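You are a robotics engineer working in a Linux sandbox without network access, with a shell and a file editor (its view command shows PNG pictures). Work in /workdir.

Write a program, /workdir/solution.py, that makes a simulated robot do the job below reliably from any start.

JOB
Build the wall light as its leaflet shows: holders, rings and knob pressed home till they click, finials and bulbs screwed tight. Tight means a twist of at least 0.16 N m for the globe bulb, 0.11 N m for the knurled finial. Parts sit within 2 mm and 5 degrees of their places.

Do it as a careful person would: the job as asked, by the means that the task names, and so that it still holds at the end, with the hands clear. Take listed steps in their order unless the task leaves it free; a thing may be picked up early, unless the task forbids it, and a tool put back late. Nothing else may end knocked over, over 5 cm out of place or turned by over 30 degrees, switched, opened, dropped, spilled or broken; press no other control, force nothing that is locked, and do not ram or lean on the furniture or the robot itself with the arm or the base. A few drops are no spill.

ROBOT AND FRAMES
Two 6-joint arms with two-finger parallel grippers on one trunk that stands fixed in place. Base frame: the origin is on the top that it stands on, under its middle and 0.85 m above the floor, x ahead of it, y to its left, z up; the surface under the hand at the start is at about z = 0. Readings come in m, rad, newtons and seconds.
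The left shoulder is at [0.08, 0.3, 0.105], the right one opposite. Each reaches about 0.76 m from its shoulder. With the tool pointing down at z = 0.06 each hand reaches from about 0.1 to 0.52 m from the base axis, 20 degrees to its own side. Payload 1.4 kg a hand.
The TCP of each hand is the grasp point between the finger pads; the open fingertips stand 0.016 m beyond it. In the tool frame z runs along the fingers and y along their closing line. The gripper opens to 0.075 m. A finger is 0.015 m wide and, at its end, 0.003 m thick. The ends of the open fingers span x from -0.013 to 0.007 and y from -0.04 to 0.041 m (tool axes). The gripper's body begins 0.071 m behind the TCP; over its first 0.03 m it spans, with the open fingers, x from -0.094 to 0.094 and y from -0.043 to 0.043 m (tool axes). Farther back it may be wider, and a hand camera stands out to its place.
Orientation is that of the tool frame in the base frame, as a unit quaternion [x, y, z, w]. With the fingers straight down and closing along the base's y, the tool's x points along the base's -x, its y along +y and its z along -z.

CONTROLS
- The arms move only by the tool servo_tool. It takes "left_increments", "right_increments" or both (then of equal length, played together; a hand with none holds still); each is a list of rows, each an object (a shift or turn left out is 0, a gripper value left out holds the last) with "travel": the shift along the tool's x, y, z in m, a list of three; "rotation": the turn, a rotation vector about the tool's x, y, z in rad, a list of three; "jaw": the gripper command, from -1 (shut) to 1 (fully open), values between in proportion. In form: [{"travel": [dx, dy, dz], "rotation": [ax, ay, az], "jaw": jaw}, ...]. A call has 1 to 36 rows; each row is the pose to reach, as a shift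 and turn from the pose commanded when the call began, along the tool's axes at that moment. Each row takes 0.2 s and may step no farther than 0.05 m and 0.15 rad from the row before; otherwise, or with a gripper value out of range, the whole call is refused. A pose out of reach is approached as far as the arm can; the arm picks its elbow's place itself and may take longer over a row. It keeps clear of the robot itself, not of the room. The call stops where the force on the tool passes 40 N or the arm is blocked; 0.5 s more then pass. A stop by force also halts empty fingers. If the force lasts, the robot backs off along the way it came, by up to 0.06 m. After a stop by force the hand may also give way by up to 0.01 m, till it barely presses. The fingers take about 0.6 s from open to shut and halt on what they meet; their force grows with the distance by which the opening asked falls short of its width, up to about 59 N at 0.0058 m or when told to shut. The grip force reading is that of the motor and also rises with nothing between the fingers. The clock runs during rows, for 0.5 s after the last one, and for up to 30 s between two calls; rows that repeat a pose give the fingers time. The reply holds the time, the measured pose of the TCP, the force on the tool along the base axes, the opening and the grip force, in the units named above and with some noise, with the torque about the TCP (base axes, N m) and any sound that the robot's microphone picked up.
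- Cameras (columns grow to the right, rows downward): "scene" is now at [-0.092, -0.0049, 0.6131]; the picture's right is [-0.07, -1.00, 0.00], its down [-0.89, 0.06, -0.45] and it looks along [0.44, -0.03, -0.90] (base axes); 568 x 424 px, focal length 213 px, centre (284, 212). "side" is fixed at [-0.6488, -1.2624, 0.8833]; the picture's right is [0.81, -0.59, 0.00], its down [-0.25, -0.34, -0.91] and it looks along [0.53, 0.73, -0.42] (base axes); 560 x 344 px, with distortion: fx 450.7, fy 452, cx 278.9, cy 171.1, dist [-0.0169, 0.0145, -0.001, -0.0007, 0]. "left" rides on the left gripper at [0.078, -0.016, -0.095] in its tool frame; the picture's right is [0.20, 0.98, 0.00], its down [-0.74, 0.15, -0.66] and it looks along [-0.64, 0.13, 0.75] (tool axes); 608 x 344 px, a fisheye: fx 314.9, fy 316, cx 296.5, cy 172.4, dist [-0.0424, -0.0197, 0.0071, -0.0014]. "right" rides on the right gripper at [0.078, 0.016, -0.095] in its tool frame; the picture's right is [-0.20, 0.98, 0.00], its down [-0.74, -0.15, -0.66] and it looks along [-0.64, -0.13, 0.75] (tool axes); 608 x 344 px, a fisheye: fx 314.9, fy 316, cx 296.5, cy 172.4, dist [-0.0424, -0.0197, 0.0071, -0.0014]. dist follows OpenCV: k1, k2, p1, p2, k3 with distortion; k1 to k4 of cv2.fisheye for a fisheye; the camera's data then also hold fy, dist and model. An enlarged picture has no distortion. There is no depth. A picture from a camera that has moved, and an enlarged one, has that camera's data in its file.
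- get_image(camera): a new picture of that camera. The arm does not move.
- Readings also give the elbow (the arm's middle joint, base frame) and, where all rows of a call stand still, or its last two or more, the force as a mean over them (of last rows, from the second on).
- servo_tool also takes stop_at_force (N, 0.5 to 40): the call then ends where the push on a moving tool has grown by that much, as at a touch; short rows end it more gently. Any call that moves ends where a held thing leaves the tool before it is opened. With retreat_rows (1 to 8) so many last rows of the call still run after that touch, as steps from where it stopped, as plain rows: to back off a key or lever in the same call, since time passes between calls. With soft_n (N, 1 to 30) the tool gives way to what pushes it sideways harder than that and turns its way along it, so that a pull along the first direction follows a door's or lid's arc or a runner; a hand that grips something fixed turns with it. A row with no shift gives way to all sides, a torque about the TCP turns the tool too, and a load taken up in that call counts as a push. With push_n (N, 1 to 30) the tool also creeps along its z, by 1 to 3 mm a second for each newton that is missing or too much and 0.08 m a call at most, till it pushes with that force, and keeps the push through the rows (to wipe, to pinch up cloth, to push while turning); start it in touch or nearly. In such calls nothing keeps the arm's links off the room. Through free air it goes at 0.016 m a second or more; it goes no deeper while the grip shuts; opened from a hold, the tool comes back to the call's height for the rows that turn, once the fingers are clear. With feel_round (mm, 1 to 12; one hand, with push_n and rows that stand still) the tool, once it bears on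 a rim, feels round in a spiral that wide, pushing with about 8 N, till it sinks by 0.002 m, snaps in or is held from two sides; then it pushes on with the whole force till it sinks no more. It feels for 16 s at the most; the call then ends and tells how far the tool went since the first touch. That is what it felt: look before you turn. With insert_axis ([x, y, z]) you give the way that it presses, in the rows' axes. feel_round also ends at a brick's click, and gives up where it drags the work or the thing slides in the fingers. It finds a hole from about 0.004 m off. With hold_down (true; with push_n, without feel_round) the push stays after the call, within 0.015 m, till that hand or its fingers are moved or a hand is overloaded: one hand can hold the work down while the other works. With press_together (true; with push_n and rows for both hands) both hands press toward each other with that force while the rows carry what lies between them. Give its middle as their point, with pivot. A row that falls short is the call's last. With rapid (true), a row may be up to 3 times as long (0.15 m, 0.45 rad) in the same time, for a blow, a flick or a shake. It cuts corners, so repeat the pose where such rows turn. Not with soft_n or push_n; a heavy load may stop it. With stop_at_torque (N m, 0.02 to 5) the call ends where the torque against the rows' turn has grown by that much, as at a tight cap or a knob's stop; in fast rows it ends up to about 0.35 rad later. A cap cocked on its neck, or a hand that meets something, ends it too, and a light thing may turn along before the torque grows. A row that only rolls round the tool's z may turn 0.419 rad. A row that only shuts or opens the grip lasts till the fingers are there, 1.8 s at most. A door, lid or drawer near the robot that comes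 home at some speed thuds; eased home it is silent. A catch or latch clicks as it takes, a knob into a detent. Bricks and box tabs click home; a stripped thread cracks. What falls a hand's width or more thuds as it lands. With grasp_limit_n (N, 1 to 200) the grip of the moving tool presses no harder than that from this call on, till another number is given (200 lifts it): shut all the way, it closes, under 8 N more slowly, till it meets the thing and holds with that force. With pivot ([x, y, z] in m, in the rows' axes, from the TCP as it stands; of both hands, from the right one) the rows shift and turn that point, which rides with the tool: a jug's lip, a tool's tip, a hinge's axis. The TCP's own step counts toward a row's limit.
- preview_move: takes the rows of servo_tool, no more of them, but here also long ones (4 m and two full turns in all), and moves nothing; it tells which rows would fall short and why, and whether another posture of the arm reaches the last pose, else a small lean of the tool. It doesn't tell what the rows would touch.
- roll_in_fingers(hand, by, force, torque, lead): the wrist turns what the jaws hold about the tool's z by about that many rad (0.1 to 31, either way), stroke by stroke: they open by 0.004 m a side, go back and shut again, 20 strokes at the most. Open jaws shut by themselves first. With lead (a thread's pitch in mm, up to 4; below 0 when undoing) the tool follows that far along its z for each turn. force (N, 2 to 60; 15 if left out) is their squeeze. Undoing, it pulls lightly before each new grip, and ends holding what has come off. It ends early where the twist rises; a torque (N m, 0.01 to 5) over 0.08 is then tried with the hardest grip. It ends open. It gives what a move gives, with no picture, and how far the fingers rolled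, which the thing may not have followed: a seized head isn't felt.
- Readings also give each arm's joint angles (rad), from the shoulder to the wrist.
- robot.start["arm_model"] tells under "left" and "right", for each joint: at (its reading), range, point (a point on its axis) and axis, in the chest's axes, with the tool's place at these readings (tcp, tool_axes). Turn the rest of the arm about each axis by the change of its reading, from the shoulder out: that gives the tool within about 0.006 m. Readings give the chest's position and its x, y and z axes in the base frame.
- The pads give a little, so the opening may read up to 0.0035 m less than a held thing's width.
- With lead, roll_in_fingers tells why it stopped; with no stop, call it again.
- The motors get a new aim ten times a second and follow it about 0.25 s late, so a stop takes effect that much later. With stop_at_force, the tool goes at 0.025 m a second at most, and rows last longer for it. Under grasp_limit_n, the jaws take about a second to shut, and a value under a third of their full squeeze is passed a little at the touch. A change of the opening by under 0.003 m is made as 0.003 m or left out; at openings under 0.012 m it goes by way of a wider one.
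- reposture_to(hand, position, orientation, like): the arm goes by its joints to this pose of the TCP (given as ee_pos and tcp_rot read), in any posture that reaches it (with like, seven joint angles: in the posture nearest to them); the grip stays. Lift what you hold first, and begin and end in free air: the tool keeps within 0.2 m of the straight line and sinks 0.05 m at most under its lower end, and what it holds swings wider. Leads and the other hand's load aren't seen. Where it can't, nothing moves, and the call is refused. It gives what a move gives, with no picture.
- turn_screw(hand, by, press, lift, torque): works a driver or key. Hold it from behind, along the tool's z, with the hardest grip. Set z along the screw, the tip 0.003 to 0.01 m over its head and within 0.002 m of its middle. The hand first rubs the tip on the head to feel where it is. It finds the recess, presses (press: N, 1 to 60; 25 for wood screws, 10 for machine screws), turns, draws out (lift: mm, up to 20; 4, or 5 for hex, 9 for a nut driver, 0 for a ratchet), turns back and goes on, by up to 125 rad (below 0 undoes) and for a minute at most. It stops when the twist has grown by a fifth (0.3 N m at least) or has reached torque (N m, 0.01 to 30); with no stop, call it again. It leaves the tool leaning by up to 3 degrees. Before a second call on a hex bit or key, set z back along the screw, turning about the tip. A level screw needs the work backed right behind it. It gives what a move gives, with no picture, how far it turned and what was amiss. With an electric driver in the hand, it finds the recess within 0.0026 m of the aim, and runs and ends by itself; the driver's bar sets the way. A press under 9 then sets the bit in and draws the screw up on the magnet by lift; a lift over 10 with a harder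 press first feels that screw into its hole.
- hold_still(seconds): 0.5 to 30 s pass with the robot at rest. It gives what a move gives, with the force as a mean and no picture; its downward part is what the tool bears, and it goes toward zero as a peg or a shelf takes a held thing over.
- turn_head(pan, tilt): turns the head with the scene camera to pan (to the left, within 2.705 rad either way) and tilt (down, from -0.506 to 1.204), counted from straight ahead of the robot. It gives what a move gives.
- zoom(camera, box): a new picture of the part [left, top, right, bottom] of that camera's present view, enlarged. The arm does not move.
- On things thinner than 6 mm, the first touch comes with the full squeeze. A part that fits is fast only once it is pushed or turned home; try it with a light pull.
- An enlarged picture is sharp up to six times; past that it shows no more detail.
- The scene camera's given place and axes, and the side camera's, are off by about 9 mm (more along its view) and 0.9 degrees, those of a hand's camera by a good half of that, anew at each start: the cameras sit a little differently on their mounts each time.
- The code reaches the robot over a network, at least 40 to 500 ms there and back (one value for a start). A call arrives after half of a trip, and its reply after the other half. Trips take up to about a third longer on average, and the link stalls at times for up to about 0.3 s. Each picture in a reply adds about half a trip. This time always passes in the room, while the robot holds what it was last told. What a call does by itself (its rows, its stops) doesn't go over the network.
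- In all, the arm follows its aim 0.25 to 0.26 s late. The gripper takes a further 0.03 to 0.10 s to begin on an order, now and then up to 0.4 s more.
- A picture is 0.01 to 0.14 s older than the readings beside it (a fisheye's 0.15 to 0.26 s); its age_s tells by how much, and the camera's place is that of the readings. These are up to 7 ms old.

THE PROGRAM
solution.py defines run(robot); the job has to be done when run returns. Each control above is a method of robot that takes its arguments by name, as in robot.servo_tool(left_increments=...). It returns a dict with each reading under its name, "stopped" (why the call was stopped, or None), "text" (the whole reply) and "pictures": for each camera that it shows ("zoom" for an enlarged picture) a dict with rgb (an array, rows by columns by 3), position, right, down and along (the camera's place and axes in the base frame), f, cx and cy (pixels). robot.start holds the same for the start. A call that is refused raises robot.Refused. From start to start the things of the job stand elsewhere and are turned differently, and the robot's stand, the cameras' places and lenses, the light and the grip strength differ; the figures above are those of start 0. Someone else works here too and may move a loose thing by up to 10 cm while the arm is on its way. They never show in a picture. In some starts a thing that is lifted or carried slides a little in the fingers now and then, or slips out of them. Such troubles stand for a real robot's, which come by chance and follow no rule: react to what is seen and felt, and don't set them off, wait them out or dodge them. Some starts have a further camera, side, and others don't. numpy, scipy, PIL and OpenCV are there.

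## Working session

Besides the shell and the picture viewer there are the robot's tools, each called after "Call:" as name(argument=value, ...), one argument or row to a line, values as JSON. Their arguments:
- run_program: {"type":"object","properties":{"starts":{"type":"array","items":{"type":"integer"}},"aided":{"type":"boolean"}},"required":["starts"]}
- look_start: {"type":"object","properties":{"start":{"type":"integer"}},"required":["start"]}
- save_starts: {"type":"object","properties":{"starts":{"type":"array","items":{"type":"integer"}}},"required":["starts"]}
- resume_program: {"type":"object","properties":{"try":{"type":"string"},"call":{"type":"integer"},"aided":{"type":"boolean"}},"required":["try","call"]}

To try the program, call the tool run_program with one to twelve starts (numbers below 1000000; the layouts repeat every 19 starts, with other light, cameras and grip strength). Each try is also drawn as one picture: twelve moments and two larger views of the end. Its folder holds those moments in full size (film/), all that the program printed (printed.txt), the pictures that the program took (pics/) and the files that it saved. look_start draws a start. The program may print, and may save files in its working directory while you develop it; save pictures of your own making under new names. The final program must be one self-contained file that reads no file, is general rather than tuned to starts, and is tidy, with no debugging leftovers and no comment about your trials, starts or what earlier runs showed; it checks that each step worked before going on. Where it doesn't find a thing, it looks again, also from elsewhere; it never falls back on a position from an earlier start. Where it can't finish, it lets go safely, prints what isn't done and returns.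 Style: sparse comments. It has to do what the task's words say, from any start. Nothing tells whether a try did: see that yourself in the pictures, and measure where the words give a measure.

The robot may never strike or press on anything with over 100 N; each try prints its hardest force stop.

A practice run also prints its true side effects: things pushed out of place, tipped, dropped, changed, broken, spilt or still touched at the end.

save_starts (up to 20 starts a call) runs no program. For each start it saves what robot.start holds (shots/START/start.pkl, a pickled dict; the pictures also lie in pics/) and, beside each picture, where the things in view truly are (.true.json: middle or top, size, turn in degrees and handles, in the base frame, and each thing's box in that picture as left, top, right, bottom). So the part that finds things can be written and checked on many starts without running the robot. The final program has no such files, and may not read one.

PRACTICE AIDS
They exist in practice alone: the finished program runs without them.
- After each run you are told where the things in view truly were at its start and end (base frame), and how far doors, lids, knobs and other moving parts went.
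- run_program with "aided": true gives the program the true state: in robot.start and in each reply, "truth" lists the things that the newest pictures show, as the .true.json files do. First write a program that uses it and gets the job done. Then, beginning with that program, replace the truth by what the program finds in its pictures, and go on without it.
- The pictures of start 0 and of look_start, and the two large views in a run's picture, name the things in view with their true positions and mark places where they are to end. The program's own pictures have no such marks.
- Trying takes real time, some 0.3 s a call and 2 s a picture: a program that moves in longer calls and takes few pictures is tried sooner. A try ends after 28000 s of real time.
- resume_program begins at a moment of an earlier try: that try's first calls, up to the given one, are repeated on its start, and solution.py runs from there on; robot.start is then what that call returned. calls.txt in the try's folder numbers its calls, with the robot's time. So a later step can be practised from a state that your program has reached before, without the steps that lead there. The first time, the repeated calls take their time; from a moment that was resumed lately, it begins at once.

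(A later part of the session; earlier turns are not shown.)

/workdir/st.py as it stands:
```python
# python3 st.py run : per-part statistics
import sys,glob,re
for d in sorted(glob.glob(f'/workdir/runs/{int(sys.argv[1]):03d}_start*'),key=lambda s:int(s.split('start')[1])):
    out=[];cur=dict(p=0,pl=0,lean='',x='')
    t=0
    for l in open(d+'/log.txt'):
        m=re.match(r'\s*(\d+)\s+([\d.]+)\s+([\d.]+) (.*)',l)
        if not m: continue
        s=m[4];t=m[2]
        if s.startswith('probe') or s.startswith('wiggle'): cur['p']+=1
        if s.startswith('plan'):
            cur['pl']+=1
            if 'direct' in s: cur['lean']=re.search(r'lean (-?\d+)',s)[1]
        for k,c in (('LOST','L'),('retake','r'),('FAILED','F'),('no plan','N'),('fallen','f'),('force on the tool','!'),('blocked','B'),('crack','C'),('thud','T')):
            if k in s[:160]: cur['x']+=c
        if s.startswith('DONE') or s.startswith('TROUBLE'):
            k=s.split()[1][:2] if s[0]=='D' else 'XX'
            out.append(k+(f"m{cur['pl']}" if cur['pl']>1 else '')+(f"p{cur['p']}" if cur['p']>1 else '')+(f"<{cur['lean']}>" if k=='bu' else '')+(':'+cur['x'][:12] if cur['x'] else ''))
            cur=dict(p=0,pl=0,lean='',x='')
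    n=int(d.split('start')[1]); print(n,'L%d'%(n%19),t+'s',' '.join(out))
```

Call:
run_program(
  starts=[58,59,60,61,62,63,64,65,66,67,68,69],
)

```text
start 58: the program ran to its end; ended at 2666 s after 1200 calls; force stops 0; side effects: none; picture: runs/037_start58/film.png
truly, at the start (base frame, m): light backboard middle [0.291, 0.291, 0.027], turned 20.0 degrees; rosette middle [0.305, 0.505, 0.011], turned -90.0 degrees; amber shade middle [0.238, 0.076, 0.012], turned -90.0 degrees; rosette middle [0.305, 0.583, 0.011], turned -90.0 degrees; amber shade middle [0.238, -0.012, 0.012], turned -90.0 degrees; rosette middle [0.293, 0.651, 0.011], turned 57.0 degrees; amber shade middle [0.238, -0.1, 0.012], turned -90.0 degrees; cover plate middle [0.408, 0.59, 0.013], turned -90.0 degrees; lamp holder middle [0.175, 0.675, 0.012], turned -175.0 degrees; shade ring middle [0.304, 0.069, 0.013], turned -25.0 degrees; globe bulb middle [0.421, 0.088, 0.025], turned 95.0 degrees; lamp holder middle [0.136, 0.461, 0.013], turned -38.0 degrees; shade ring middle [0.318, -0.004, 0.013], turned -90.0 degrees; globe bulb middle [0.418, -0.012, 0.03], turned 14.0 degrees; lamp holder middle [0.06, 0.608, 0.013], turned -165.0 degrees; shade ring middle [0.313, -0.106, 0.013], turned 127.0 degrees
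truly, at the end (base frame, m): light backboard middle [0.29, 0.292, 0.027], turned 20.0 degrees; rosette middle [0.211, 0.277, 0.05], turned -115.0 degrees; amber shade middle [0.21, 0.277, 0.063], turned -55.0 degrees; rosette middle [0.285, 0.304, 0.05], turned -114.0 degrees; amber shade middle [0.286, 0.304, 0.063], turned -26.0 degrees; rosette middle [0.361, 0.33, 0.05], turned -27.0 degrees; amber shade middle [0.361, 0.331, 0.063], turned 3.0 degrees; cover plate middle [0.286, 0.304, 0.036], turned -161.0 degrees; lamp holder middle [0.361, 0.331, 0.048], turned 124.0 degrees; shade ring middle [0.286, 0.304, 0.067], turned 23.0 degrees; globe bulb middle [0.211, 0.277, 0.092], turned 136.0 degrees; lamp holder middle [0.211, 0.277, 0.048], turned 165.0 degrees; shade ring middle [0.211, 0.277, 0.067], turned -56.0 degrees; globe bulb middle [0.286, 0.304, 0.092], turned 175.0 degrees; lamp holder middle [0.286, 0.304, 0.048], turned -98.0 degrees; shade ring middle [0.361, 0.331, 0.067], turned -139.0 degrees
left: []

start 59: the program ran to its end; ended at 744 s after 318 calls; force stops 0; side effects: vlight cover is still touched; picture: runs/037_start59/film.png
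truly, at the start (base frame, m): light backboard middle [0.273, 0.103, 0.027], turned -51.0 degrees; rosette middle [0.305, 0.305, 0.011], turned -90.0 degrees; amber shade middle [0.235, -0.122, 0.012], turned -90.0 degrees; rosette middle [0.289, 0.38, 0.011], turned 10.0 degrees; amber shade middle [0.235, -0.21, 0.012], turned -90.0 degrees; rosette middle [0.305, 0.461, 0.011], turned -90.0 degrees; amber shade middle [0.235, -0.298, 0.012], turned -90.0 degrees; cover plate middle [0.408, 0.39, 0.013], turned -90.0 degrees; lamp holder middle [0.228, 0.416, 0.018], turned -167.0 degrees; shade ring middle [0.327, -0.098, 0.013], turned 94.0 degrees; globe bulb middle [0.429, -0.147, 0.025], turned -22.0 degrees; lamp holder middle [0.133, 0.402, 0.012], turned -39.0 degrees; shade ring middle [0.3, -0.174, 0.013], turned 8.0 degrees; globe bulb middle [0.424, -0.232, 0.024], turned 0.0 degrees; lamp holder middle [0.144, 0.504, 0.013], turned -127.0 degrees; shade ring middle [0.3, -0.26, 0.013], turned -143.0 degrees
truly, at the end (base frame, m): light backboard middle [0.273, 0.103, 0.027], turned -51.0 degrees; rosette middle [0.305, 0.305, 0.011], turned -90.0 degrees; amber shade middle [0.235, -0.122, 0.012], turned -90.0 degrees; rosette middle [0.289, 0.38, 0.011], turned 10.0 degrees; amber shade middle [0.235, -0.21, 0.012], turned -90.0 degrees; rosette middle [0.305, 0.461, 0.011], turned -90.0 degrees; amber shade middle [0.235, -0.298, 0.012], turned -90.0 degrees; cover plate middle [0.283, 0.112, 0.08], turned 129.0 degrees; lamp holder middle [0.334, 0.05, 0.048], turned 96.0 degrees; shade ring middle [0.327, -0.098, 0.013], turned 94.0 degrees; globe bulb middle [0.429, -0.147, 0.025], turned -22.0 degrees; lamp holder middle [0.233, 0.173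, 0.048], turned -75.0 degrees; shade ring middle [0.3, -0.174, 0.013], turned 8.0 degrees; globe bulb middle [0.424, -0.232, 0.024], turned 0.0 degrees; lamp holder middle [0.283, 0.111, 0.048], turned 88.0 degrees; shade ring middle [0.3, -0.26, 0.013], turned -143.0 degrees
, at)
                     ~~~~~~~~~~~^^^^^^^^^^^^^^^
  File "solution.py", line 2262, in insert
    self.set_down(arm, self.resorts(arm))
    ~~~~~~~~~~~~~^^^^^^^^^^^^^^^^^^^^^^^^
  File "solution.py", line 2015, in set_down
    for target in targets:
                  ^^^^^^^
  File "solution.py", line 1819, in rests
    postures = [(t * RAD, a) for t in kind.lies[:1] or [88] * (thing.T[2, 2] < -0.5) for a in bearings] if lying else [(0, 0)]
                                                       ~~~~~^~~~~~~~~~~~~~~~~~~~~~~~
TypeError: can't multiply sequence by non-int of type 'numpy.bool'

start 60: the program ran to its end; ended at 2324 s after 1036 calls; force stops 0; side effects: none; picture: runs/037_start60/film.png
truly, at the start (base frame, m): light backboard middle [0.278, 0.305, 0.027], turned 25.0 degrees; rosette middle [0.238, 0.616, 0.011], turned -106.0 degrees; amber shade middle [0.238, 0.076, 0.012], turned -90.0 degrees; rosette middle [0.305, 0.583, 0.011], turned -90.0 degrees; amber shade middle [0.238, -0.012, 0.012], turned -90.0 degrees; rosette middle [0.305, 0.661, 0.011], turned -90.0 degrees; amber shade middle [0.238, -0.1, 0.012], turned -90.0 degrees; cover plate middle [0.408, 0.59, 0.013], turned -90.0 degrees; lamp holder middle [0.105, 0.454, 0.012], turned 166.0 degrees; shade ring middle [0.318, 0.076, 0.013], turned -90.0 degrees; globe bulb middle [0.397, 0.102, 0.03], turned 79.0 degrees; lamp holder middle [0.234, 0.49, 0.017], turned -49.0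 degrees; shade ring middle [0.329, -0.028, 0.013], turned 74.0 degrees; globe bulb middle [0.396, -0.008, 0.042], turned -90.0 degrees; lamp holder middle [0.118, 0.5, 0.012], turned 39.0 degrees; shade ring middle [0.34, 0.027, 0.013], turned 88.0 degrees
truly, at the end (base frame, m): light backboard middle [0.277, 0.307, 0.027], turned 23.0 degrees; rosette middle [0.345, 0.351, 0.05], turned -143.0 degrees; amber shade middle [0.273, 0.32, 0.063], turned -22.0 degrees; rosette middle [0.271, 0.319, 0.05], turned -112.0 degrees; amber shade middle [0.198, 0.288, 0.063], turned -36.0 degrees; rosette middle [0.198, 0.288, 0.05], turned -95.0 degrees; amber shade middle [0.345, 0.352, 0.063], turned -8.0 degrees; cover plate middle [0.271, 0.32, 0.036], turned -157.0 degrees; lamp holder middle [0.345, 0.351, 0.048], turned -70.0 degrees; shade ring middle [0.272, 0.319, 0.067], turned 22.0 degrees; globe bulb middle [0.345, 0.351, 0.092], turned 167.0 degrees; lamp holder middle [0.272, 0.319, 0.048], turned -176.0 degrees; shade ring middle [0.198, 0.288, 0.067], turned -173.0 degrees; globe bulb middle [0.198, 0.288, 0.092], turned -52.0 degrees; lamp holder middle [0.198, 0.288, 0.048], turned -123.0 degrees; shade ring middle [0.345, 0.351, 0.067], turned 127.0 degrees
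left: []

start 61: the program ran to its end; ended at 2292 s after 1048 calls; force stops 0; side effects: none; picture: runs/037_start61/film.png
truly, at the start (base frame, m): light backboard middle [0.294, 0.285, 0.027], turned 158.0 degrees; rosette middle [0.305, 0.505, 0.011], turned -90.0 degrees; amber shade middle [0.238, 0.076, 0.012], turned -90.0 degrees; rosette middle [0.305, 0.583, 0.011], turned -90.0 degrees; amber shade middle [0.238, -0.012, 0.012], turned -90.0 degrees; rosette middle [0.305, 0.661, 0.011], turned -90.0 degrees; amber shade middle [0.238, -0.1, 0.012], turned -90.0 degrees; cover plate middle [0.408, 0.59, 0.013], turned -90.0 degrees; lamp holder middle [0.114, 0.481, 0.013], turned -175.0 degrees; shade ring middle [0.318, 0.076, 0.013], turned -90.0 degrees; globe bulb middle [0.365, 0.111, 0.024], turned -166.0 degrees; lamp holder middle [0.18, 0.448, 0.013], turned -75.0 degrees; shade ring middle [0.324, 0.01, 0.013], turned -96.0 degrees; globe bulb middle [0.354, 0.049, 0.024], turned 160.0 degrees; lamp holder middle [0.095, 0.599, 0.013], turned -38.0 degrees; shade ring middle [0.309, -0.093, 0.013], turned -135.0 degrees
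truly, at the end (base frame, m): light backboard middle [0.295, 0.285, 0.027], turned 158.0 degrees; rosette middle [0.364, 0.243, 0.05], turned -152.0 degrees; amber shade middle [0.289, 0.273, 0.063], turned -32.0 degrees; rosette middle [0.29, 0.273, 0.05], turned -156.0 degrees; amber shade middle [0.364, 0.243, 0.063], turned -25.0 degrees; rosette middle [0.216, 0.303, 0.05], turned -141.0 degrees; amber shade middle [0.215, 0.303, 0.063], turned 8.0 degrees; cover plate middle [0.289, 0.273, 0.036], turned 158.0 degrees; lamp holder middle [0.29, 0.273, 0.048], turned 95.0 degrees; shade ring middle [0.216, 0.303, 0.067], turned -22.0 degrees; globe bulb middle [0.29, 0.273, 0.092], turned -168.0 degrees; lamp holder middle [0.216, 0.303, 0.048], turned -144.0 degrees; shade ring middle [0.364, 0.243, 0.067], turned 17.0 degrees; globe bulb middle [0.364, 0.243, 0.092], turned -123.0 degrees; lamp holder middle [0.364, 0.243, 0.048], turned 138.0 degrees; shade ring middle [0.29, 0.273, 0.067], turned 7.0 degrees
left: []

start 62: the program ran to its end; ended at 3512 s after 1297 calls; force stops 1, the hardest at 40 N; side effects: none; picture: runs/037_start62/film.png
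truly, at the start (base frame, m): light backboard middle [0.344, 0.2, 0.027], turned -97.0 degrees; rosette middle [0.305, 0.405, 0.011], turned -90.0 degrees; amber shade middle [0.238, -0.024, 0.012], turned -90.0 degrees; rosette middle [0.305, 0.483, 0.011], turned -90.0 degrees; amber shade middle [0.238, -0.112, 0.012], turned -90.0 degrees; rosette middle [0.273, 0.575, 0.011], turned -16.0 degrees; amber shade middle [0.238, -0.2, 0.012], turned -90.0 degrees; cover plate middle [0.408, 0.49, 0.013], turned -90.0 degrees; lamp holder middle [0.149, 0.496, 0.013], turned 176.0 degrees; shade ring middle [0.318, -0.024, 0.013], turned -90.0 degrees; globe bulb middle [0.396, -0.024, 0.042], turned -90.0 degrees; lamp holder middle [0.088, 0.527, 0.013], turned -116.0 degrees; shade ring middle [0.333, -0.079, 0.013], turned 8.0 degrees; globe bulb middle [0.396, -0.108, 0.042], turned -90.0 degrees; lamp holder middle [0.128, 0.39, 0.013], turned -80.0 degrees; shade ring middle [0.318, -0.184, 0.013], turned -90.0 degrees
truly, at the end (base frame, m): light backboard middle [0.345, 0.2, 0.027], turned -97.0 degrees; rosette middle [0.367, 0.278, 0.05], turned -82.0 degrees; amber shade middle [0.367, 0.278, 0.063], turned 7.0 degrees; rosette middle [0.347, 0.119, 0.05], turned 173.0 degrees; amber shade middle [0.357, 0.198, 0.063], turned -173.0 degrees; rosette middle [0.357, 0.199, 0.05], turned -157.0 degrees; amber shade middle [0.347, 0.119, 0.063], turned -127.0 degrees; cover plate middle [0.358, 0.198, 0.036], turned 82.0 degrees; lamp holder middle [0.368, 0.278, 0.048], turned 177.0 degrees; shade ring middle [0.368, 0.278, 0.067], turned 22.0 degrees; globe bulb middle [0.368, 0.278, 0.092], turned -49.0 degrees; lamp holder middle [0.358, 0.198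, 0.048], turned -177.0 degrees; shade ring middle [0.358, 0.198, 0.067], turned 165.0 degrees; globe bulb middle [0.358, 0.198, 0.092], turned -63.0 degrees; lamp holder middle [0.348, 0.119, 0.048], turned -127.0 degrees; shade ring middle [0.348, 0.119, 0.067], turned -52.0 degrees
no knob is to be found
left: ['1 x knob']

start 63: the program ran to its end; ended at 2681 s after 1306 calls; force stops 0; side effects: none; picture: runs/037_start63/film.png
truly, at the start (base frame, m): light backboard middle [0.289, 0.291, 0.027], turned 8.0 degrees; rosette middle [0.305, 0.505, 0.011], turned -90.0 degrees; amber shade middle [0.238, 0.076, 0.012], turned -90.0 degrees; rosette middle [0.305, 0.583, 0.011], turned -90.0 degrees; amber shade middle [0.238, -0.012, 0.012], turned -90.0 degrees; rosette middle [0.305, 0.661, 0.011], turned -90.0 degrees; amber shade middle [0.238, -0.1, 0.012], turned -90.0 degrees; cover plate middle [0.408, 0.59, 0.013], turned -90.0 degrees; lamp holder middle [0.155, 0.712, 0.013], turned -87.0 degrees; shade ring middle [0.332, 0.025, 0.013], turned 109.0 degrees; globe bulb middle [0.395, 0.1, 0.03], turned -44.0 degrees; lamp holder middle [0.139, 0.641, 0.013], turned -126.0 degrees; shade ring middle [0.332, -0.031, 0.013], turned 104.0 degrees; globe bulb middle [0.421, 0.023, 0.024], turned 92.0 degrees; lamp holder middle [0.096, 0.481, 0.013], turned 56.0 degrees; shade ring middle [0.318, -0.084, 0.013], turned -90.0 degrees
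truly, at the end (base frame, m): light backboard middle [0.289, 0.291, 0.027], turned 7.0 degrees; rosette middle [0.366, 0.315, 0.05], turned 157.0 degrees; amber shade middle [0.287, 0.304, 0.063], turned -23.0 degrees; rosette middle [0.287, 0.305, 0.05], turned -141.0 degrees; amber shade middle [0.208, 0.294, 0.063], turned -38.0 degrees; rosette middle [0.208, 0.294, 0.05], turned -143.0 degrees; amber shade middle [0.366, 0.314, 0.063], turned 1.0 degrees; cover plate middle [0.286, 0.305, 0.036], turned -173.0 degrees; lamp holder middle [0.208, 0.294, 0.048], turned 103.0 degrees; shade ring middle [0.287, 0.304, 0.067], turned 161.0 degrees; globe bulb middle [0.208, 0.294, 0.092], turned 160.0 degrees; lamp holder middle [0.287, 0.304, 0.048], turned 92.0 degrees; shade ring middle [0.208, 0.294, 0.067], turned -175.0 degrees; globe bulb middle [0.287, 0.304, 0.092], turned -179.0 degrees; lamp holder middle [0.366, 0.314, 0.048], turned 24.0 degrees; shade ring middle [0.366, 0.314, 0.067], turned -112.0 degrees
left: []

start 64: the program ran to its end; ended at 2517 s after 1073 calls; force stops 0; side effects: none; picture: runs/037_start64/film.png
truly, at the start (base frame, m): light backboard middle [0.309, 0.286, 0.027], turned -147.0 degrees; rosette middle [0.278, 0.485, 0.011], turned -133.0 degrees; amber shade middle [0.241, 0.088, 0.012], turned -92.0 degrees; rosette middle [0.305, 0.583, 0.011], turned -90.0 degrees; amber shade middle [0.239, 0.0, 0.012], turned -92.0 degrees; rosette middle [0.338, 0.66, 0.011], turned 176.0 degrees; amber shade middle [0.236, -0.088, 0.012], turned -92.0 degrees; cover plate middle [0.408, 0.59, 0.013], turned -90.0 degrees; lamp holder middle [0.225, 0.549, 0.018], turned 52.0 degrees; shade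 ring middle [0.321, 0.085, 0.013], turned -92.0 degrees; globe bulb middle [0.429, 0.074, 0.024], turned 22.0 degrees; lamp holder middle [0.118, 0.468, 0.013], turned 164.0 degrees; shade ring middle [0.319, 0.005, 0.013], turned -92.0 degrees; globe bulb middle [0.397, -0.001, 0.042], turned -92.0 degrees; lamp holder middle [0.125, 0.602, 0.013], turned 94.0 degrees; shade ring middle [0.316, -0.075, 0.013], turned -92.0 degrees
truly, at the end (base frame, m): light backboard middle [0.309, 0.286, 0.027], turned -147.0 degrees; rosette middle [0.316, 0.275, 0.05], turned 172.0 degrees; amber shade middle [0.315, 0.275, 0.063], turned -45.0 degrees; rosette middle [0.383, 0.319, 0.05], turned -117.0 degrees; amber shade middle [0.382, 0.319, 0.063], turned -29.0 degrees; rosette middle [0.25, 0.232, 0.05], turned 62.0 degrees; amber shade middle [0.248, 0.232, 0.063], turned 0.0 degrees; cover plate middle [0.316, 0.276, 0.036], turned -147.0 degrees; lamp holder middle [0.316, 0.275, 0.048], turned -95.0 degrees; shade ring middle [0.383, 0.319, 0.067], turned -44.0 degrees; globe bulb middle [0.316, 0.275, 0.092], turned 136.0 degrees; lamp holder middle [0.383, 0.319, 0.048], turned 139.0 degrees; shade ring middle [0.316, 0.275, 0.067], turned 31.0 degrees; globe bulb middle [0.383, 0.319, 0.092], turned -51.0 degrees; lamp holder middle [0.249, 0.231, 0.048], turned 77.0 degrees; shade ring middle [0.249, 0.231, 0.067], turned -147.0 degrees
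left: []

start 65: the program ran to its end; ended at 727 s after 300 calls; force stops 0; side effects: vlight cover is still touched; picture: runs/037_start65/film.png
truly, at the start (base frame, m): light backboard middle [0.266, 0.301, 0.027], turned 123.0 degrees; rosette middle [0.305, 0.505, 0.011], turned -90.0 degrees; amber shade middle [0.238, 0.076, 0.012], turned -90.0 degrees; rosette middle [0.305, 0.583, 0.011], turned -90.0 degrees; amber shade middle [0.238, -0.012, 0.012], turned -90.0 degrees; rosette middle [0.272, 0.66, 0.011], turned 154.0 degrees; amber shade middle [0.238, -0.1, 0.012], turned -90.0 degrees; cover plate middle [0.408, 0.59, 0.013], turned -90.0 degrees; lamp holder middle [0.088, 0.456, 0.013], turned 165.0 degrees; shade ring middle [0.318, 0.076, 0.013], turned -90.0 degrees; globe bulb middle [0.396, 0.076, 0.042], turned -90.0 degrees; lamp holder middle [0.225, 0.542, 0.018], turned -171.0 degrees; shade ring middle [0.329, -0.032, 0.013], turned -6.0 degrees; globe bulb middle [0.396, -0.008, 0.042], turned -90.0 degrees; lamp holder middle [0.059, 0.606, 0.013], turned 114.0 degrees; shade ring middle [0.318, -0.084, 0.013], turned -90.0 degrees
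truly, at the end (base frame, m): light backboard middle [0.266, 0.301, 0.027], turned 123.0 degrees; rosette middle [0.305, 0.505, 0.011], turned -90.0 degrees; amber shade middle [0.238, 0.076, 0.012], turned -90.0 degrees; rosette middle [0.305, 0.583, 0.011], turned -90.0 degrees; amber shade middle [0.238, -0.012, 0.012], turned -90.0 degrees; rosette middle [0.272, 0.66, 0.011], turned 154.0 degrees; amber shade middle [0.238, -0.1, 0.012], turned -90.0 degrees; cover plate middle [0.257, 0.297, 0.076], turned 123.0 degrees; lamp holder middle [0.255, 0.294, 0.048], turned 90.0 degrees; shade ring middle [0.318, 0.076, 0.013], turned -90.0 degrees; globe bulb middle [0.396, 0.076, 0.042], turned -90.0 degrees; lamp holder middle [0.213, 0.362, 0.048], turned 118.0 degrees; shade ring middle [0.329, -0.032, 0.013], turned -6.0 degrees; globe bulb middle [0.396, -0.008, 0.042], turned -90.0 degrees; lamp holder middle [0.299, 0.227, 0.048], turned 92.0 degrees; shade ring middle [0.318, -0.084, 0.013], turned -90.0 degrees
, at)
                     ~~~~~~~~~~~^^^^^^^^^^^^^^^
  File "solution.py", line 2262, in insert
    self.set_down(arm, self.resorts(arm))
    ~~~~~~~~~~~~~^^^^^^^^^^^^^^^^^^^^^^^^
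  File "solution.py", line 2015, in set_down
    for target in targets:
                  ^^^^^^^
  File "solution.py", line 1819, in rests
    postures = [(t * RAD, a) for t in kind.lies[:1] or [88] * (thing.T[2, 2] < -0.5) for a in bearings] if lying else [(0, 0)]
                                                       ~~~~~^~~~~~~~~~~~~~~~~~~~~~~~
TypeError: can't multiply sequence by non-int of type 'numpy.bool'

start 66: the program ran to its end; ended at 957 s after 435 calls; force stops 0; side effects: none; picture: runs/037_start66/film.png
truly, at the start (base frame, m): light backboard middle [0.309, 0.199, 0.027], turned 12.0 degrees; rosette middle [0.305, 0.405, 0.011], turned -90.0 degrees; amber shade middle [0.238, -0.024, 0.012], turned -90.0 degrees; rosette middle [0.296, 0.48, 0.011], turned 35.0 degrees; amber shade middle [0.238, -0.112, 0.012], turned -90.0 degrees; rosette middle [0.305, 0.561, 0.011], turned -90.0 degrees; amber shade middle [0.238, -0.2, 0.012], turned -90.0 degrees; cover plate middle [0.408, 0.49, 0.013], turned -90.0 degrees; lamp holder middle [0.218, 0.498, 0.017], turned -11.0 degrees; shade ring middle [0.302, 0.0, 0.013], turned 112.0 degrees; globe bulb middle [0.452, 0.115, 0.02], turned -104.0 degrees; lamp holder middle [0.082, 0.476, 0.013], turned 117.0 degrees; shade ring middle [0.331, -0.126, 0.013], turned 44.0 degrees; globe bulb middle [0.396, -0.108, 0.042], turned -90.0 degrees; lamp holder middle [0.143, 0.552, 0.013], turned 112.0 degrees; shade ring middle [0.318, -0.184, 0.013], turned -90.0 degrees
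truly, at the end (base frame, m): light backboard middle [0.309, 0.199, 0.027], turned 12.0 degrees; rosette middle [0.305, 0.405, 0.011], turned -90.0 degrees; amber shade middle [0.238, -0.024, 0.012], turned -90.0 degrees; rosette middle [0.296, 0.48, 0.011], turned 35.0 degrees; amber shade middle [0.238, -0.112, 0.012], turned -90.0 degrees; rosette middle [0.305, 0.561, 0.011], turned -90.0 degrees; amber shade middle [0.238, -0.2, 0.012], turned -90.0 degrees; cover plate middle [0.155, 0.59, 0.015], turned -180.0 degrees; lamp holder middle [0.228, 0.195, 0.048], turned -120.0 degrees; shade ring middle [0.302, 0.0, 0.013], turned 112.0 degrees; globe bulb middle [0.452, 0.115, 0.02], turned -104.0 degrees; lamp holder middle [0.383, 0.229, 0.048], turned -107.0 degrees; shade ring middle [0.331, -0.126, 0.013], turned 44.0 degrees; globe bulb middle [0.396, -0.108, 0.042], turned -90.0 degrees; lamp holder middle [0.307, 0.212, 0.048], turned -107.0 degrees; shade ring middle [0.318, -0.184, 0.013], turned -90.0 degrees
no plate is to be found
left: ['1 x plate', '2 x finial', '3 x rosette', '3 x shade', '3 x ring', '3 x bulb', '1 x knob']

start 67: the program ran to its end; ended at 2187 s after 958 calls; force stops 0; side effects: none; picture: runs/037_start67/film.png
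truly, at the start (base frame, m): light backboard middle [0.319, 0.288, 0.027], turned -92.0 degrees; rosette middle [0.305, 0.505, 0.011], turned -90.0 degrees; amber shade middle [0.238, 0.076, 0.012], turned -90.0 degrees; rosette middle [0.305, 0.583, 0.011], turned -90.0 degrees; amber shade middle [0.257, -0.011, 0.012], turned 93.0 degrees; rosette middle [0.323, 0.679, 0.011], turned 16.0 degrees; amber shade middle [0.238, -0.1, 0.012], turned -90.0 degrees; cover plate middle [0.408, 0.59, 0.013], turned -90.0 degrees; lamp holder middle [0.148, 0.458, 0.013], turned -126.0 degrees; shade ring middle [0.325, 0.066, 0.013], turned -43.0 degrees; globe bulb middle [0.44, 0.107, 0.023], turned 63.0 degrees; lamp holder middle [0.124, 0.533, 0.013], turned -54.0 degrees; shade ring middle [0.318, -0.004, 0.013], turned -90.0 degrees; globe bulb middle [0.396, -0.008, 0.042], turned -90.0 degrees; lamp holder middle [0.177, 0.632, 0.013], turned 89.0 degrees; shade ring middle [0.318, -0.084, 0.013], turned -90.0 degrees
truly, at the end (base frame, m): light backboard middle [0.319, 0.288, 0.027], turned -92.0 degrees; rosette middle [0.335, 0.367, 0.05], turned -76.0 degrees; amber shade middle [0.335, 0.367, 0.063], turned 14.0 degrees; rosette middle [0.333, 0.287, 0.05], turned -177.0 degrees; amber shade middle [0.33, 0.207, 0.063], turned 61.0 degrees; rosette middle [0.331, 0.207, 0.05], turned 3.0 degrees; amber shade middle [0.333, 0.288, 0.063], turned -61.0 degrees; cover plate middle [0.332, 0.287, 0.036], turned 88.0 degrees; lamp holder middle [0.332, 0.288, 0.048], turned 179.0 degrees; shade ring middle [0.335, 0.368, 0.067], turned 78.0 degrees; globe bulb middle [0.33, 0.208, 0.092], turned 176.0 degrees; lamp holder middle [0.335, 0.368, 0.048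], turned -166.0 degrees; shade ring middle [0.332, 0.288, 0.067], turned 43.0 degrees; globe bulb middle [0.335, 0.368, 0.092], turned -13.0 degrees; lamp holder middle [0.33, 0.208, 0.048], turned 78.0 degrees; shade ring middle [0.33, 0.208, 0.067], turned 13.0 degrees
left: []

start 68: the program ran to its end; ended at 2457 s after 957 calls; force stops 0; side effects: none; picture: runs/037_start68/film.png
truly, at the start (base frame, m): light backboard middle [0.283, 0.189, 0.027], turned 37.0 degrees; rosette middle [0.305, 0.405, 0.011], turned -90.0 degrees; amber shade middle [0.238, -0.024, 0.012], turned -90.0 degrees; rosette middle [0.305, 0.483, 0.011], turned -90.0 degrees; amber shade middle [0.243, -0.125, 0.012], turned -5.0 degrees; rosette middle [0.305, 0.561, 0.011], turned -90.0 degrees; amber shade middle [0.238, -0.2, 0.012], turned -90.0 degrees; cover plate middle [0.408, 0.49, 0.013], turned -90.0 degrees; lamp holder middle [0.106, 0.531, 0.013], turned -166.0 degrees; shade ring middle [0.318, -0.024, 0.013], turned -90.0 degrees; globe bulb middle [0.377, -0.002, 0.028], turned -86.0 degrees; lamp holder middle [0.077, 0.599, 0.013], turned -41.0 degrees; shade ring middle [0.311, -0.118, 0.013], turned 96.0 degrees; globe bulb middle [0.396, -0.108, 0.042], turned -90.0 degrees; lamp holder middle [0.235, 0.518, 0.031], turned -90.0 degrees; shade ring middle [0.318, -0.184, 0.013], turned -90.0 degrees
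truly, at the end (base frame, m): light backboard middle [0.283, 0.189, 0.027], turned 37.0 degrees; rosette middle [0.339, 0.249, 0.05], turned -113.0 degrees; amber shade middle [0.212, 0.151, 0.063], turned -23.0 degrees; rosette middle [0.212, 0.151, 0.05], turned -82.0 degrees; amber shade middle [0.276, 0.2, 0.063], turned -43.0 degrees; rosette middle [0.276, 0.199, 0.05], turned -85.0 degrees; amber shade middle [0.34, 0.248, 0.063], turned -24.0 degrees; cover plate middle [0.276, 0.2, 0.036], turned -143.0 degrees; lamp holder middle [0.275, 0.199, 0.048], turned 158.0 degrees; shade ring middle [0.212, 0.151, 0.067], turned 7.0 degrees; globe bulb middle [0.275, 0.199, 0.092], turned -160.0 degrees; lamp holder middle [0.339, 0.248, 0.048], turned -110.0 degrees; shade ring middle [0.275, 0.199, 0.067], turned 133.0 degrees; globe bulb middle [0.212, 0.151, 0.092], turned -45.0 degrees; lamp holder middle [0.212, 0.151, 0.048], turned -173.0 degrees; shade ring middle [0.339, 0.248, 0.067], turned -38.0 degrees
no bulb is to be found
left: ['1 x bulb', '1 x knob']

start 69: the program ran to its end; ended at 2439 s after 1120 calls; force stops 0; side effects: none; picture: runs/037_start69/film.png
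truly, at the start (base frame, m): light backboard middle [0.292, 0.292, 0.027], turned 54.0 degrees; rosette middle [0.305, 0.505, 0.011], turned -90.0 degrees; amber shade middle [0.238, 0.076, 0.012], turned -90.0 degrees; rosette middle [0.295, 0.593, 0.011], turned -65.0 degrees; amber shade middle [0.238, -0.012, 0.012], turned -90.0 degrees; rosette middle [0.259, 0.684, 0.011], turned -149.0 degrees; amber shade middle [0.238, -0.1, 0.012], turned -90.0 degrees; cover plate middle [0.408, 0.59, 0.013], turned -90.0 degrees; lamp holder middle [0.073, 0.531, 0.013], turned -28.0 degrees; shade ring middle [0.316, 0.077, 0.013], turned -88.0 degrees; globe bulb middle [0.356, 0.083, 0.025], turned 146.0 degrees; lamp holder middle [0.174, 0.561, 0.012], turned 163.0 degrees; shade ring middle [0.306, 0.018, 0.013], turned 9.0 degrees; globe bulb middle [0.423, -0.017, 0.027], turned 77.0 degrees; lamp holder middle [0.242, 0.635, 0.017], turned 57.0 degrees; shade ring middle [0.323, -0.07, 0.013], turned 147.0 degrees
truly, at the end (base frame, m): light backboard middle [0.291, 0.293, 0.027], turned 54.0 degrees; rosette middle [0.233, 0.236, 0.05], turned -95.0 degrees; amber shade middle [0.28, 0.3, 0.063], turned -21.0 degrees; rosette middle [0.281, 0.3, 0.05], turned -87.0 degrees; amber shade middle [0.233, 0.237, 0.063], turned -6.0 degrees; rosette middle [0.328, 0.365, 0.05], turned 146.0 degrees; amber shade middle [0.327, 0.365, 0.063], turned -7.0 degrees; cover plate middle [0.28, 0.3, 0.036], turned -126.0 degrees; lamp holder middle [0.233, 0.236, 0.048], turned 149.0 degrees; shade ring middle [0.328, 0.365, 0.067], turned -63.0 degrees; globe bulb middle [0.233, 0.236, 0.092], turned 46.0 degrees; lamp holder middle [0.328, 0.365, 0.048], turned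 -159.0 degrees; shade ring middle [0.233, 0.236, 0.067], turned 32.0 degrees; globe bulb middle [0.281, 0.3, 0.092], turned 179.0 degrees; lamp holder middle [0.28, 0.3, 0.048], turned 13.0 degrees; shade ring middle [0.281, 0.3, 0.067], turned 111.0 degrees
left: []
```

```bash
cd /workdir && python3 st.py 37
```

```text
58 L1 2665.3s hom3 hom4 hom3 plp4 fi fim2 rop4 rop4 rop4 shp3 shp3 shp3 ri ri ri bum2<30> bum5<30> bum2<30> knm2
59 L2 743.4s hom2 hom4:L hom3
60 L3 2323.7s hom2 hom4 hom3 plp4 fim2 fim3 rop4 rop4 rop4 shp3 shp3 shp3 ri ri ri bu<12> bum3<30> bum2<36>:Fr kn
61 L4 2292.1s hom4 hom3 hom2 plp10 fim2p4 fim3 rop4 rop4 rop4 shp3 shp3 shp3 ri rim2 ri bu<42> bum2<36> bum2<30> kn
62 L5 3510.9s hom3:! hom4 hom18 plp4 fi fim2 rop4 rop4 rop4 shp3 shp3 shm4p3 ri ri ri bu<12> bu<24> bu<24> XXm13p2:FfBBFrffffNN
63 L6 2681.0s hom6 hom5 hom7 plp8 fi fim4 rop4 rom2p4:L rop6 shp3 shp3 shp5 ri ri ri bum2<30> bum3<30> bum2<30> kn
64 L7 2516.2s hom2 hom2 hom3 plp4 fim3p2 fim3 rop4 rop4 rop4 shp3 shp3 shp3 ri ri ri bu<12> bum3<30> bum2<30> kn
65 L8 726.4s hom3 hom4 hom3
66 L9 956.0s hom2 hom5 hom2 XXm10p13
67 L10 2186.7s hom2 hom2 hom2 plp4 fim3:Lf fim4p2 rom2p4 rop4 rop4 shp3 shp3 shp3 ri ri ri bum2<12> bum2<36> bum2<30> knm2
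68 L11 2456.6s ho hom3 hom3 plp4 fim2 fim2 rop4 rom2p4:L rop4 shp3 shp3 shp3 rim3 ri ri bu<18> bum3p2<42>:TFf XX:NN
69 L12 2438.3s hom2 hom2 hom3 plp6 fi fi rop4 rop4 rop4 shp3 shp3 shm3p3 ri ri ri bum2p20<54>:BFFr bum3<30> bum2<36> kn
```

```bash
cd /workdir && cat lg.py && grep -n "checkpoint holder2" runs/037_start{59,65,66}/log.txt
```

```text
# python3 lg.py run:start [from_call [to_call]] [-a] : condensed log
import sys,glob,re
a=[x for x in sys.argv[1:] if x[0]!='-']; r,s=a[0].split(':')
d=sorted(glob.glob(f'/workdir/runs/{int(r):03d}_start{s}'))[0]
lo=int(a[1]) if len(a)>1 else 0; hi=int(a[2]) if len(a)>2 else 10**9
skip=() if '-a' in sys.argv else ('sight ','fingers','model ','stroke','at part None','gripped','checkpoint','press ','lower ','heard: snap','board 0','board [','place 0','probe','torque grew','set down','held ','stops so far')
if '-b' in sys.argv: skip+=('refind','sweep','score')
for l in open(d+'/log.txt'):
    m=re.match(r'\s*(\d+)\s+([\d.]+)\s+([\d.]+) (.*)',l)
    if not m:
        if 'Error' in l or 'File' in l: print(l[:150].rstrip())
        continue
    if lo<=int(m[1])<=hi and not any(k in m[4] for k in skip):
        t=re.sub(r'np.float64\(([^)]*)\)',r'\1',m[4]); t=re.sub(r'(\d+\.\d{3})\d+',r'\1',t); t=re.sub(r' +',' ',t).replace('[ ','[').replace(' ]',']')
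        print(m[1],t[:150])
runs/037_start59/log.txt:154: 264  599.9 120.9 == checkpoint holder2 call 264
runs/037_start65/log.txt:149: 248  572.6 119.6 == checkpoint holder2 call 248
runs/037_start66/log.txt:133: 221  465.1  98.6 == checkpoint holder2 call 221
```

```bash
cd /workdir && python3 lg.py 37:59 264 -a | head -70; echo; python3 lg.py 37:65 248 -a | head -70
```

```text
264 board 0.87 459 [-0.29 -0.26 -1.51 -1.11 4.73 0.27]
264 place 0.91 124 [-0.22 0.25 -0.19 4.73 2.51 -0.]
264 DONE holder (0.08, 0.013) True
264 == checkpoint holder2 call 264
264 plan plate left direct cost 0.81 [406.52 393.88 13.94] lean 0 0.63 0.062 0.18 0.066 [287.33 113.24 36.] 0.001
266 refind plate [0.98] [-0.17 -0.96 -1.47] [0. 0. 1.] True
273 at part None [-0.44 -0.28 -0.07] [0.4 -0.2 1.]
274 gripped 0.055 31.6 [-0.24 -0.45 -0.]
277 held plate 0.96 [-1.23 0.02 -0.28 -2.8 -3.59 -3.8] 0.96 [-1.25 0.02 -0.27 -2.99 -3.68 -3.78]
278 board 0.18 81 [-0.27 0.68 -0.55 0.5 0.94 -0.27]
278 board 0.18 81 [-0.36 0.73 -0.39 0.28 0.8 -0.23]
280 board 0.77 667 [0.88 -0.39 -0.82 0.31 2.41 0.31]
282 board 0.19 85 [-1.34 1.5 -0.98 1.08 1.2 1.23]
286 wiggle [31.5 25.5] [1.35 -0.53 32.15] [2.2 -2.9 6.]
287 wiggle [32.15 32.5] [0.09 -0.17 30.25] [1.6 -1.4 -1.]
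290 held plate 0.97 [-0.13 0.02 0.07 -2.54 -0.19 0.01] 0.97 [-0.13 0.02 0.07 -2.56 -0.21 0.02]
291 board 0.18 78 [-0.95 -0.01 -0.66 0.52 1.12 0.25]
291 board 0.18 79 [-1.08 0.06 -0.44 0.32 0.84 0.4]
293 board 0.77 646 [0.52 -1.06 -0.97 1.8 4.15 -2.04]
295 board 0.2 83 [-1.11 0.46 -0.97 0.82 1.78 0.4]
301 wiggle [31.5 25.5] [-0.17 -0.27 28.61] [4.5 -3. 2.2]
302 wiggle [28.61 32.5] [-0.56 -0.33 31.77] [-0.3 -0.9 -1.8]
305 held plate 0.52 [-0.81 -0.02 1.12 3.45 30.72 -0.88] 0.94 [0.3 -0.01 -0.16 -0.24 71.49 2.62]
306 board 0.17 75 [-0.71 0.28 -0.54 0.49 0.92 3.34]
306 board 0.17 75 [-0.84 0.34 -0.31 0.27 0.61 3.55]
308 board 0.76 646 [0.75 -0.57 -0.9 1.07 4.55 0.5]
310 board 0.2 83 [-0.76 0.79 -0.95 0.74 1.8 0.25]
316 wiggle [31.5 25.5] [-1.2 -0.37 32.1] [1.9 -1.5 1.8]
317 wiggle [32.1 32.5] [-1.01 0.25 32.81] [1.1 -0.6 -1.4]
318 Traceback (most recent call last):
  File "solution.py", line 2427, in run
  File "solution.py", line 2445, in develop
  File "solution.py", line 2439, in go_on
  File "solution.py", line 2320, in fit
  File "solution.py", line 2262, in insert
  File "solution.py", line 2015, in set_down
  File "solution.py", line 1819, in rests
TypeError: can't multiply sequence by non-int of type 'numpy.bool'
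318 end

248 board 0.82 495 [0.34 0.55 -0.19 -0.95 0.16 1.09]
248 place 0.78 111 [-0.06 0.05 2.23 3.15 -9.52 -0.]
248 DONE holder (0.08, 0.013) True
248 == checkpoint holder2 call 248
248 plan plate left direct cost 0.96 [410.36 578.14 14.49] lean 6 0.59 0.062 0.27 0.066 [255.47 283.78 36.] 0.001
250 refind plate [0.91] [-0.34 -0.07 -1.87] [-0. 0. 1.] True
254 at part None [-0.03 0.3 0.04] [0.9 0.2 0.6]
255 gripped 0.055 33.7 [0.51 0.49 -0.16]
258 held plate 0.91 [-0.76 0.15 -0.66 -3.91 -4.64 3.62] 0.91 [-0.76 0.15 -0.65 -3.94 -4.72 3.63]
259 board 0.18 82 [0.04 -0.55 0.79 -0.68 -1.26 5.49]
259 board 0.18 82 [0.06 -0.56 0.77 -0.6 -1.53 5.98]
261 board 0.77 584 [-0.34 -1.16 -0.25 -4.19 -0.36 2.25]
263 board 0.16 73 [-0.09 -2.04 -1.98 1.15 0.96 1.81]
269 wiggle [31.5 25.5] [0.58 0.41 33.94] [1.2 0.1 9.3]
270 wiggle [33.94 32.5] [0.38 0.21 34.45] [2.7 -1.3 3.9]
273 held plate 0.94 [-0.27 0.1 0.16 -0.42 -3.79 0.78] 0.96 [-0.32 0.1 0.21 -0.58 -4.06 0.72]
274 board 0.19 84 [-0.14 0.87 -2.75 2.23 1.62 -4.69]
274 board 0.19 86 [-1.44 0.88 -2.76 2.18 1.9 -4.89]
276 board 0.79 566 [0.08 1.8 -0.12 -4.08 0.32 -2.18]
278 board 0.16 69 [-0.02 0.15 0.08 -0. 0.79 -1.41]
284 wiggle [31.5 25.5] [1.6 -0.35 25.89] [2.6 -0.4 0.4]
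285 wiggle [25.5 16.] [0.31 -0.06 16.08] [2.1 -0.4 -0.4]
286 wiggle [16. 6.5] [1.84 -0.46 13.76] [0.1 -1. 6.9]
287 wiggle [13.76 32.5] [0.72 -0.2 31.99] [-0.9 -1.2 -4.]
290 held plate 0.92 [-0. -0.09 0.07 -1.96 4.27 -0.27] 0.92 [0. -0.09 0.06 -1.89 4.42 -0.31]
291 board 0.19 83 [-0.04 -0.31 0.2 -0.13 0.72 2.68]
291 board 0.19 83 [0.21 -0.31 0.18 -0.09 0.55 2.78]
293 board 0.78 578 [0.02 -0.43 -0.09 -4.39 -0.39 1.81]
295 board 0.16 73 [-0.1 -2.04 -1.62 0.92 1.11 -0.86]
298 wiggle [31.5 25.5] [0.2 -0.03 33.68] [0.2 -0.7 8.6]
299 wiggle [33.68 32.5] [0.25 -0.02 33.88] [1.4 -0.6 1.6]
300 Traceback (most recent call last):
  File "solution.py", line 2427, in run
  File "solution.py", line 2445, in develop
  File "solution.py", line 2439, in go_on
  File "solution.py", line 2320, in fit
  File "solution.py", line 2262, in insert
  File "solution.py", line 2015, in set_down
  File "solution.py", line 1819, in rests
TypeError: can't multiply sequence by non-int of type 'numpy.bool'
300 end
```

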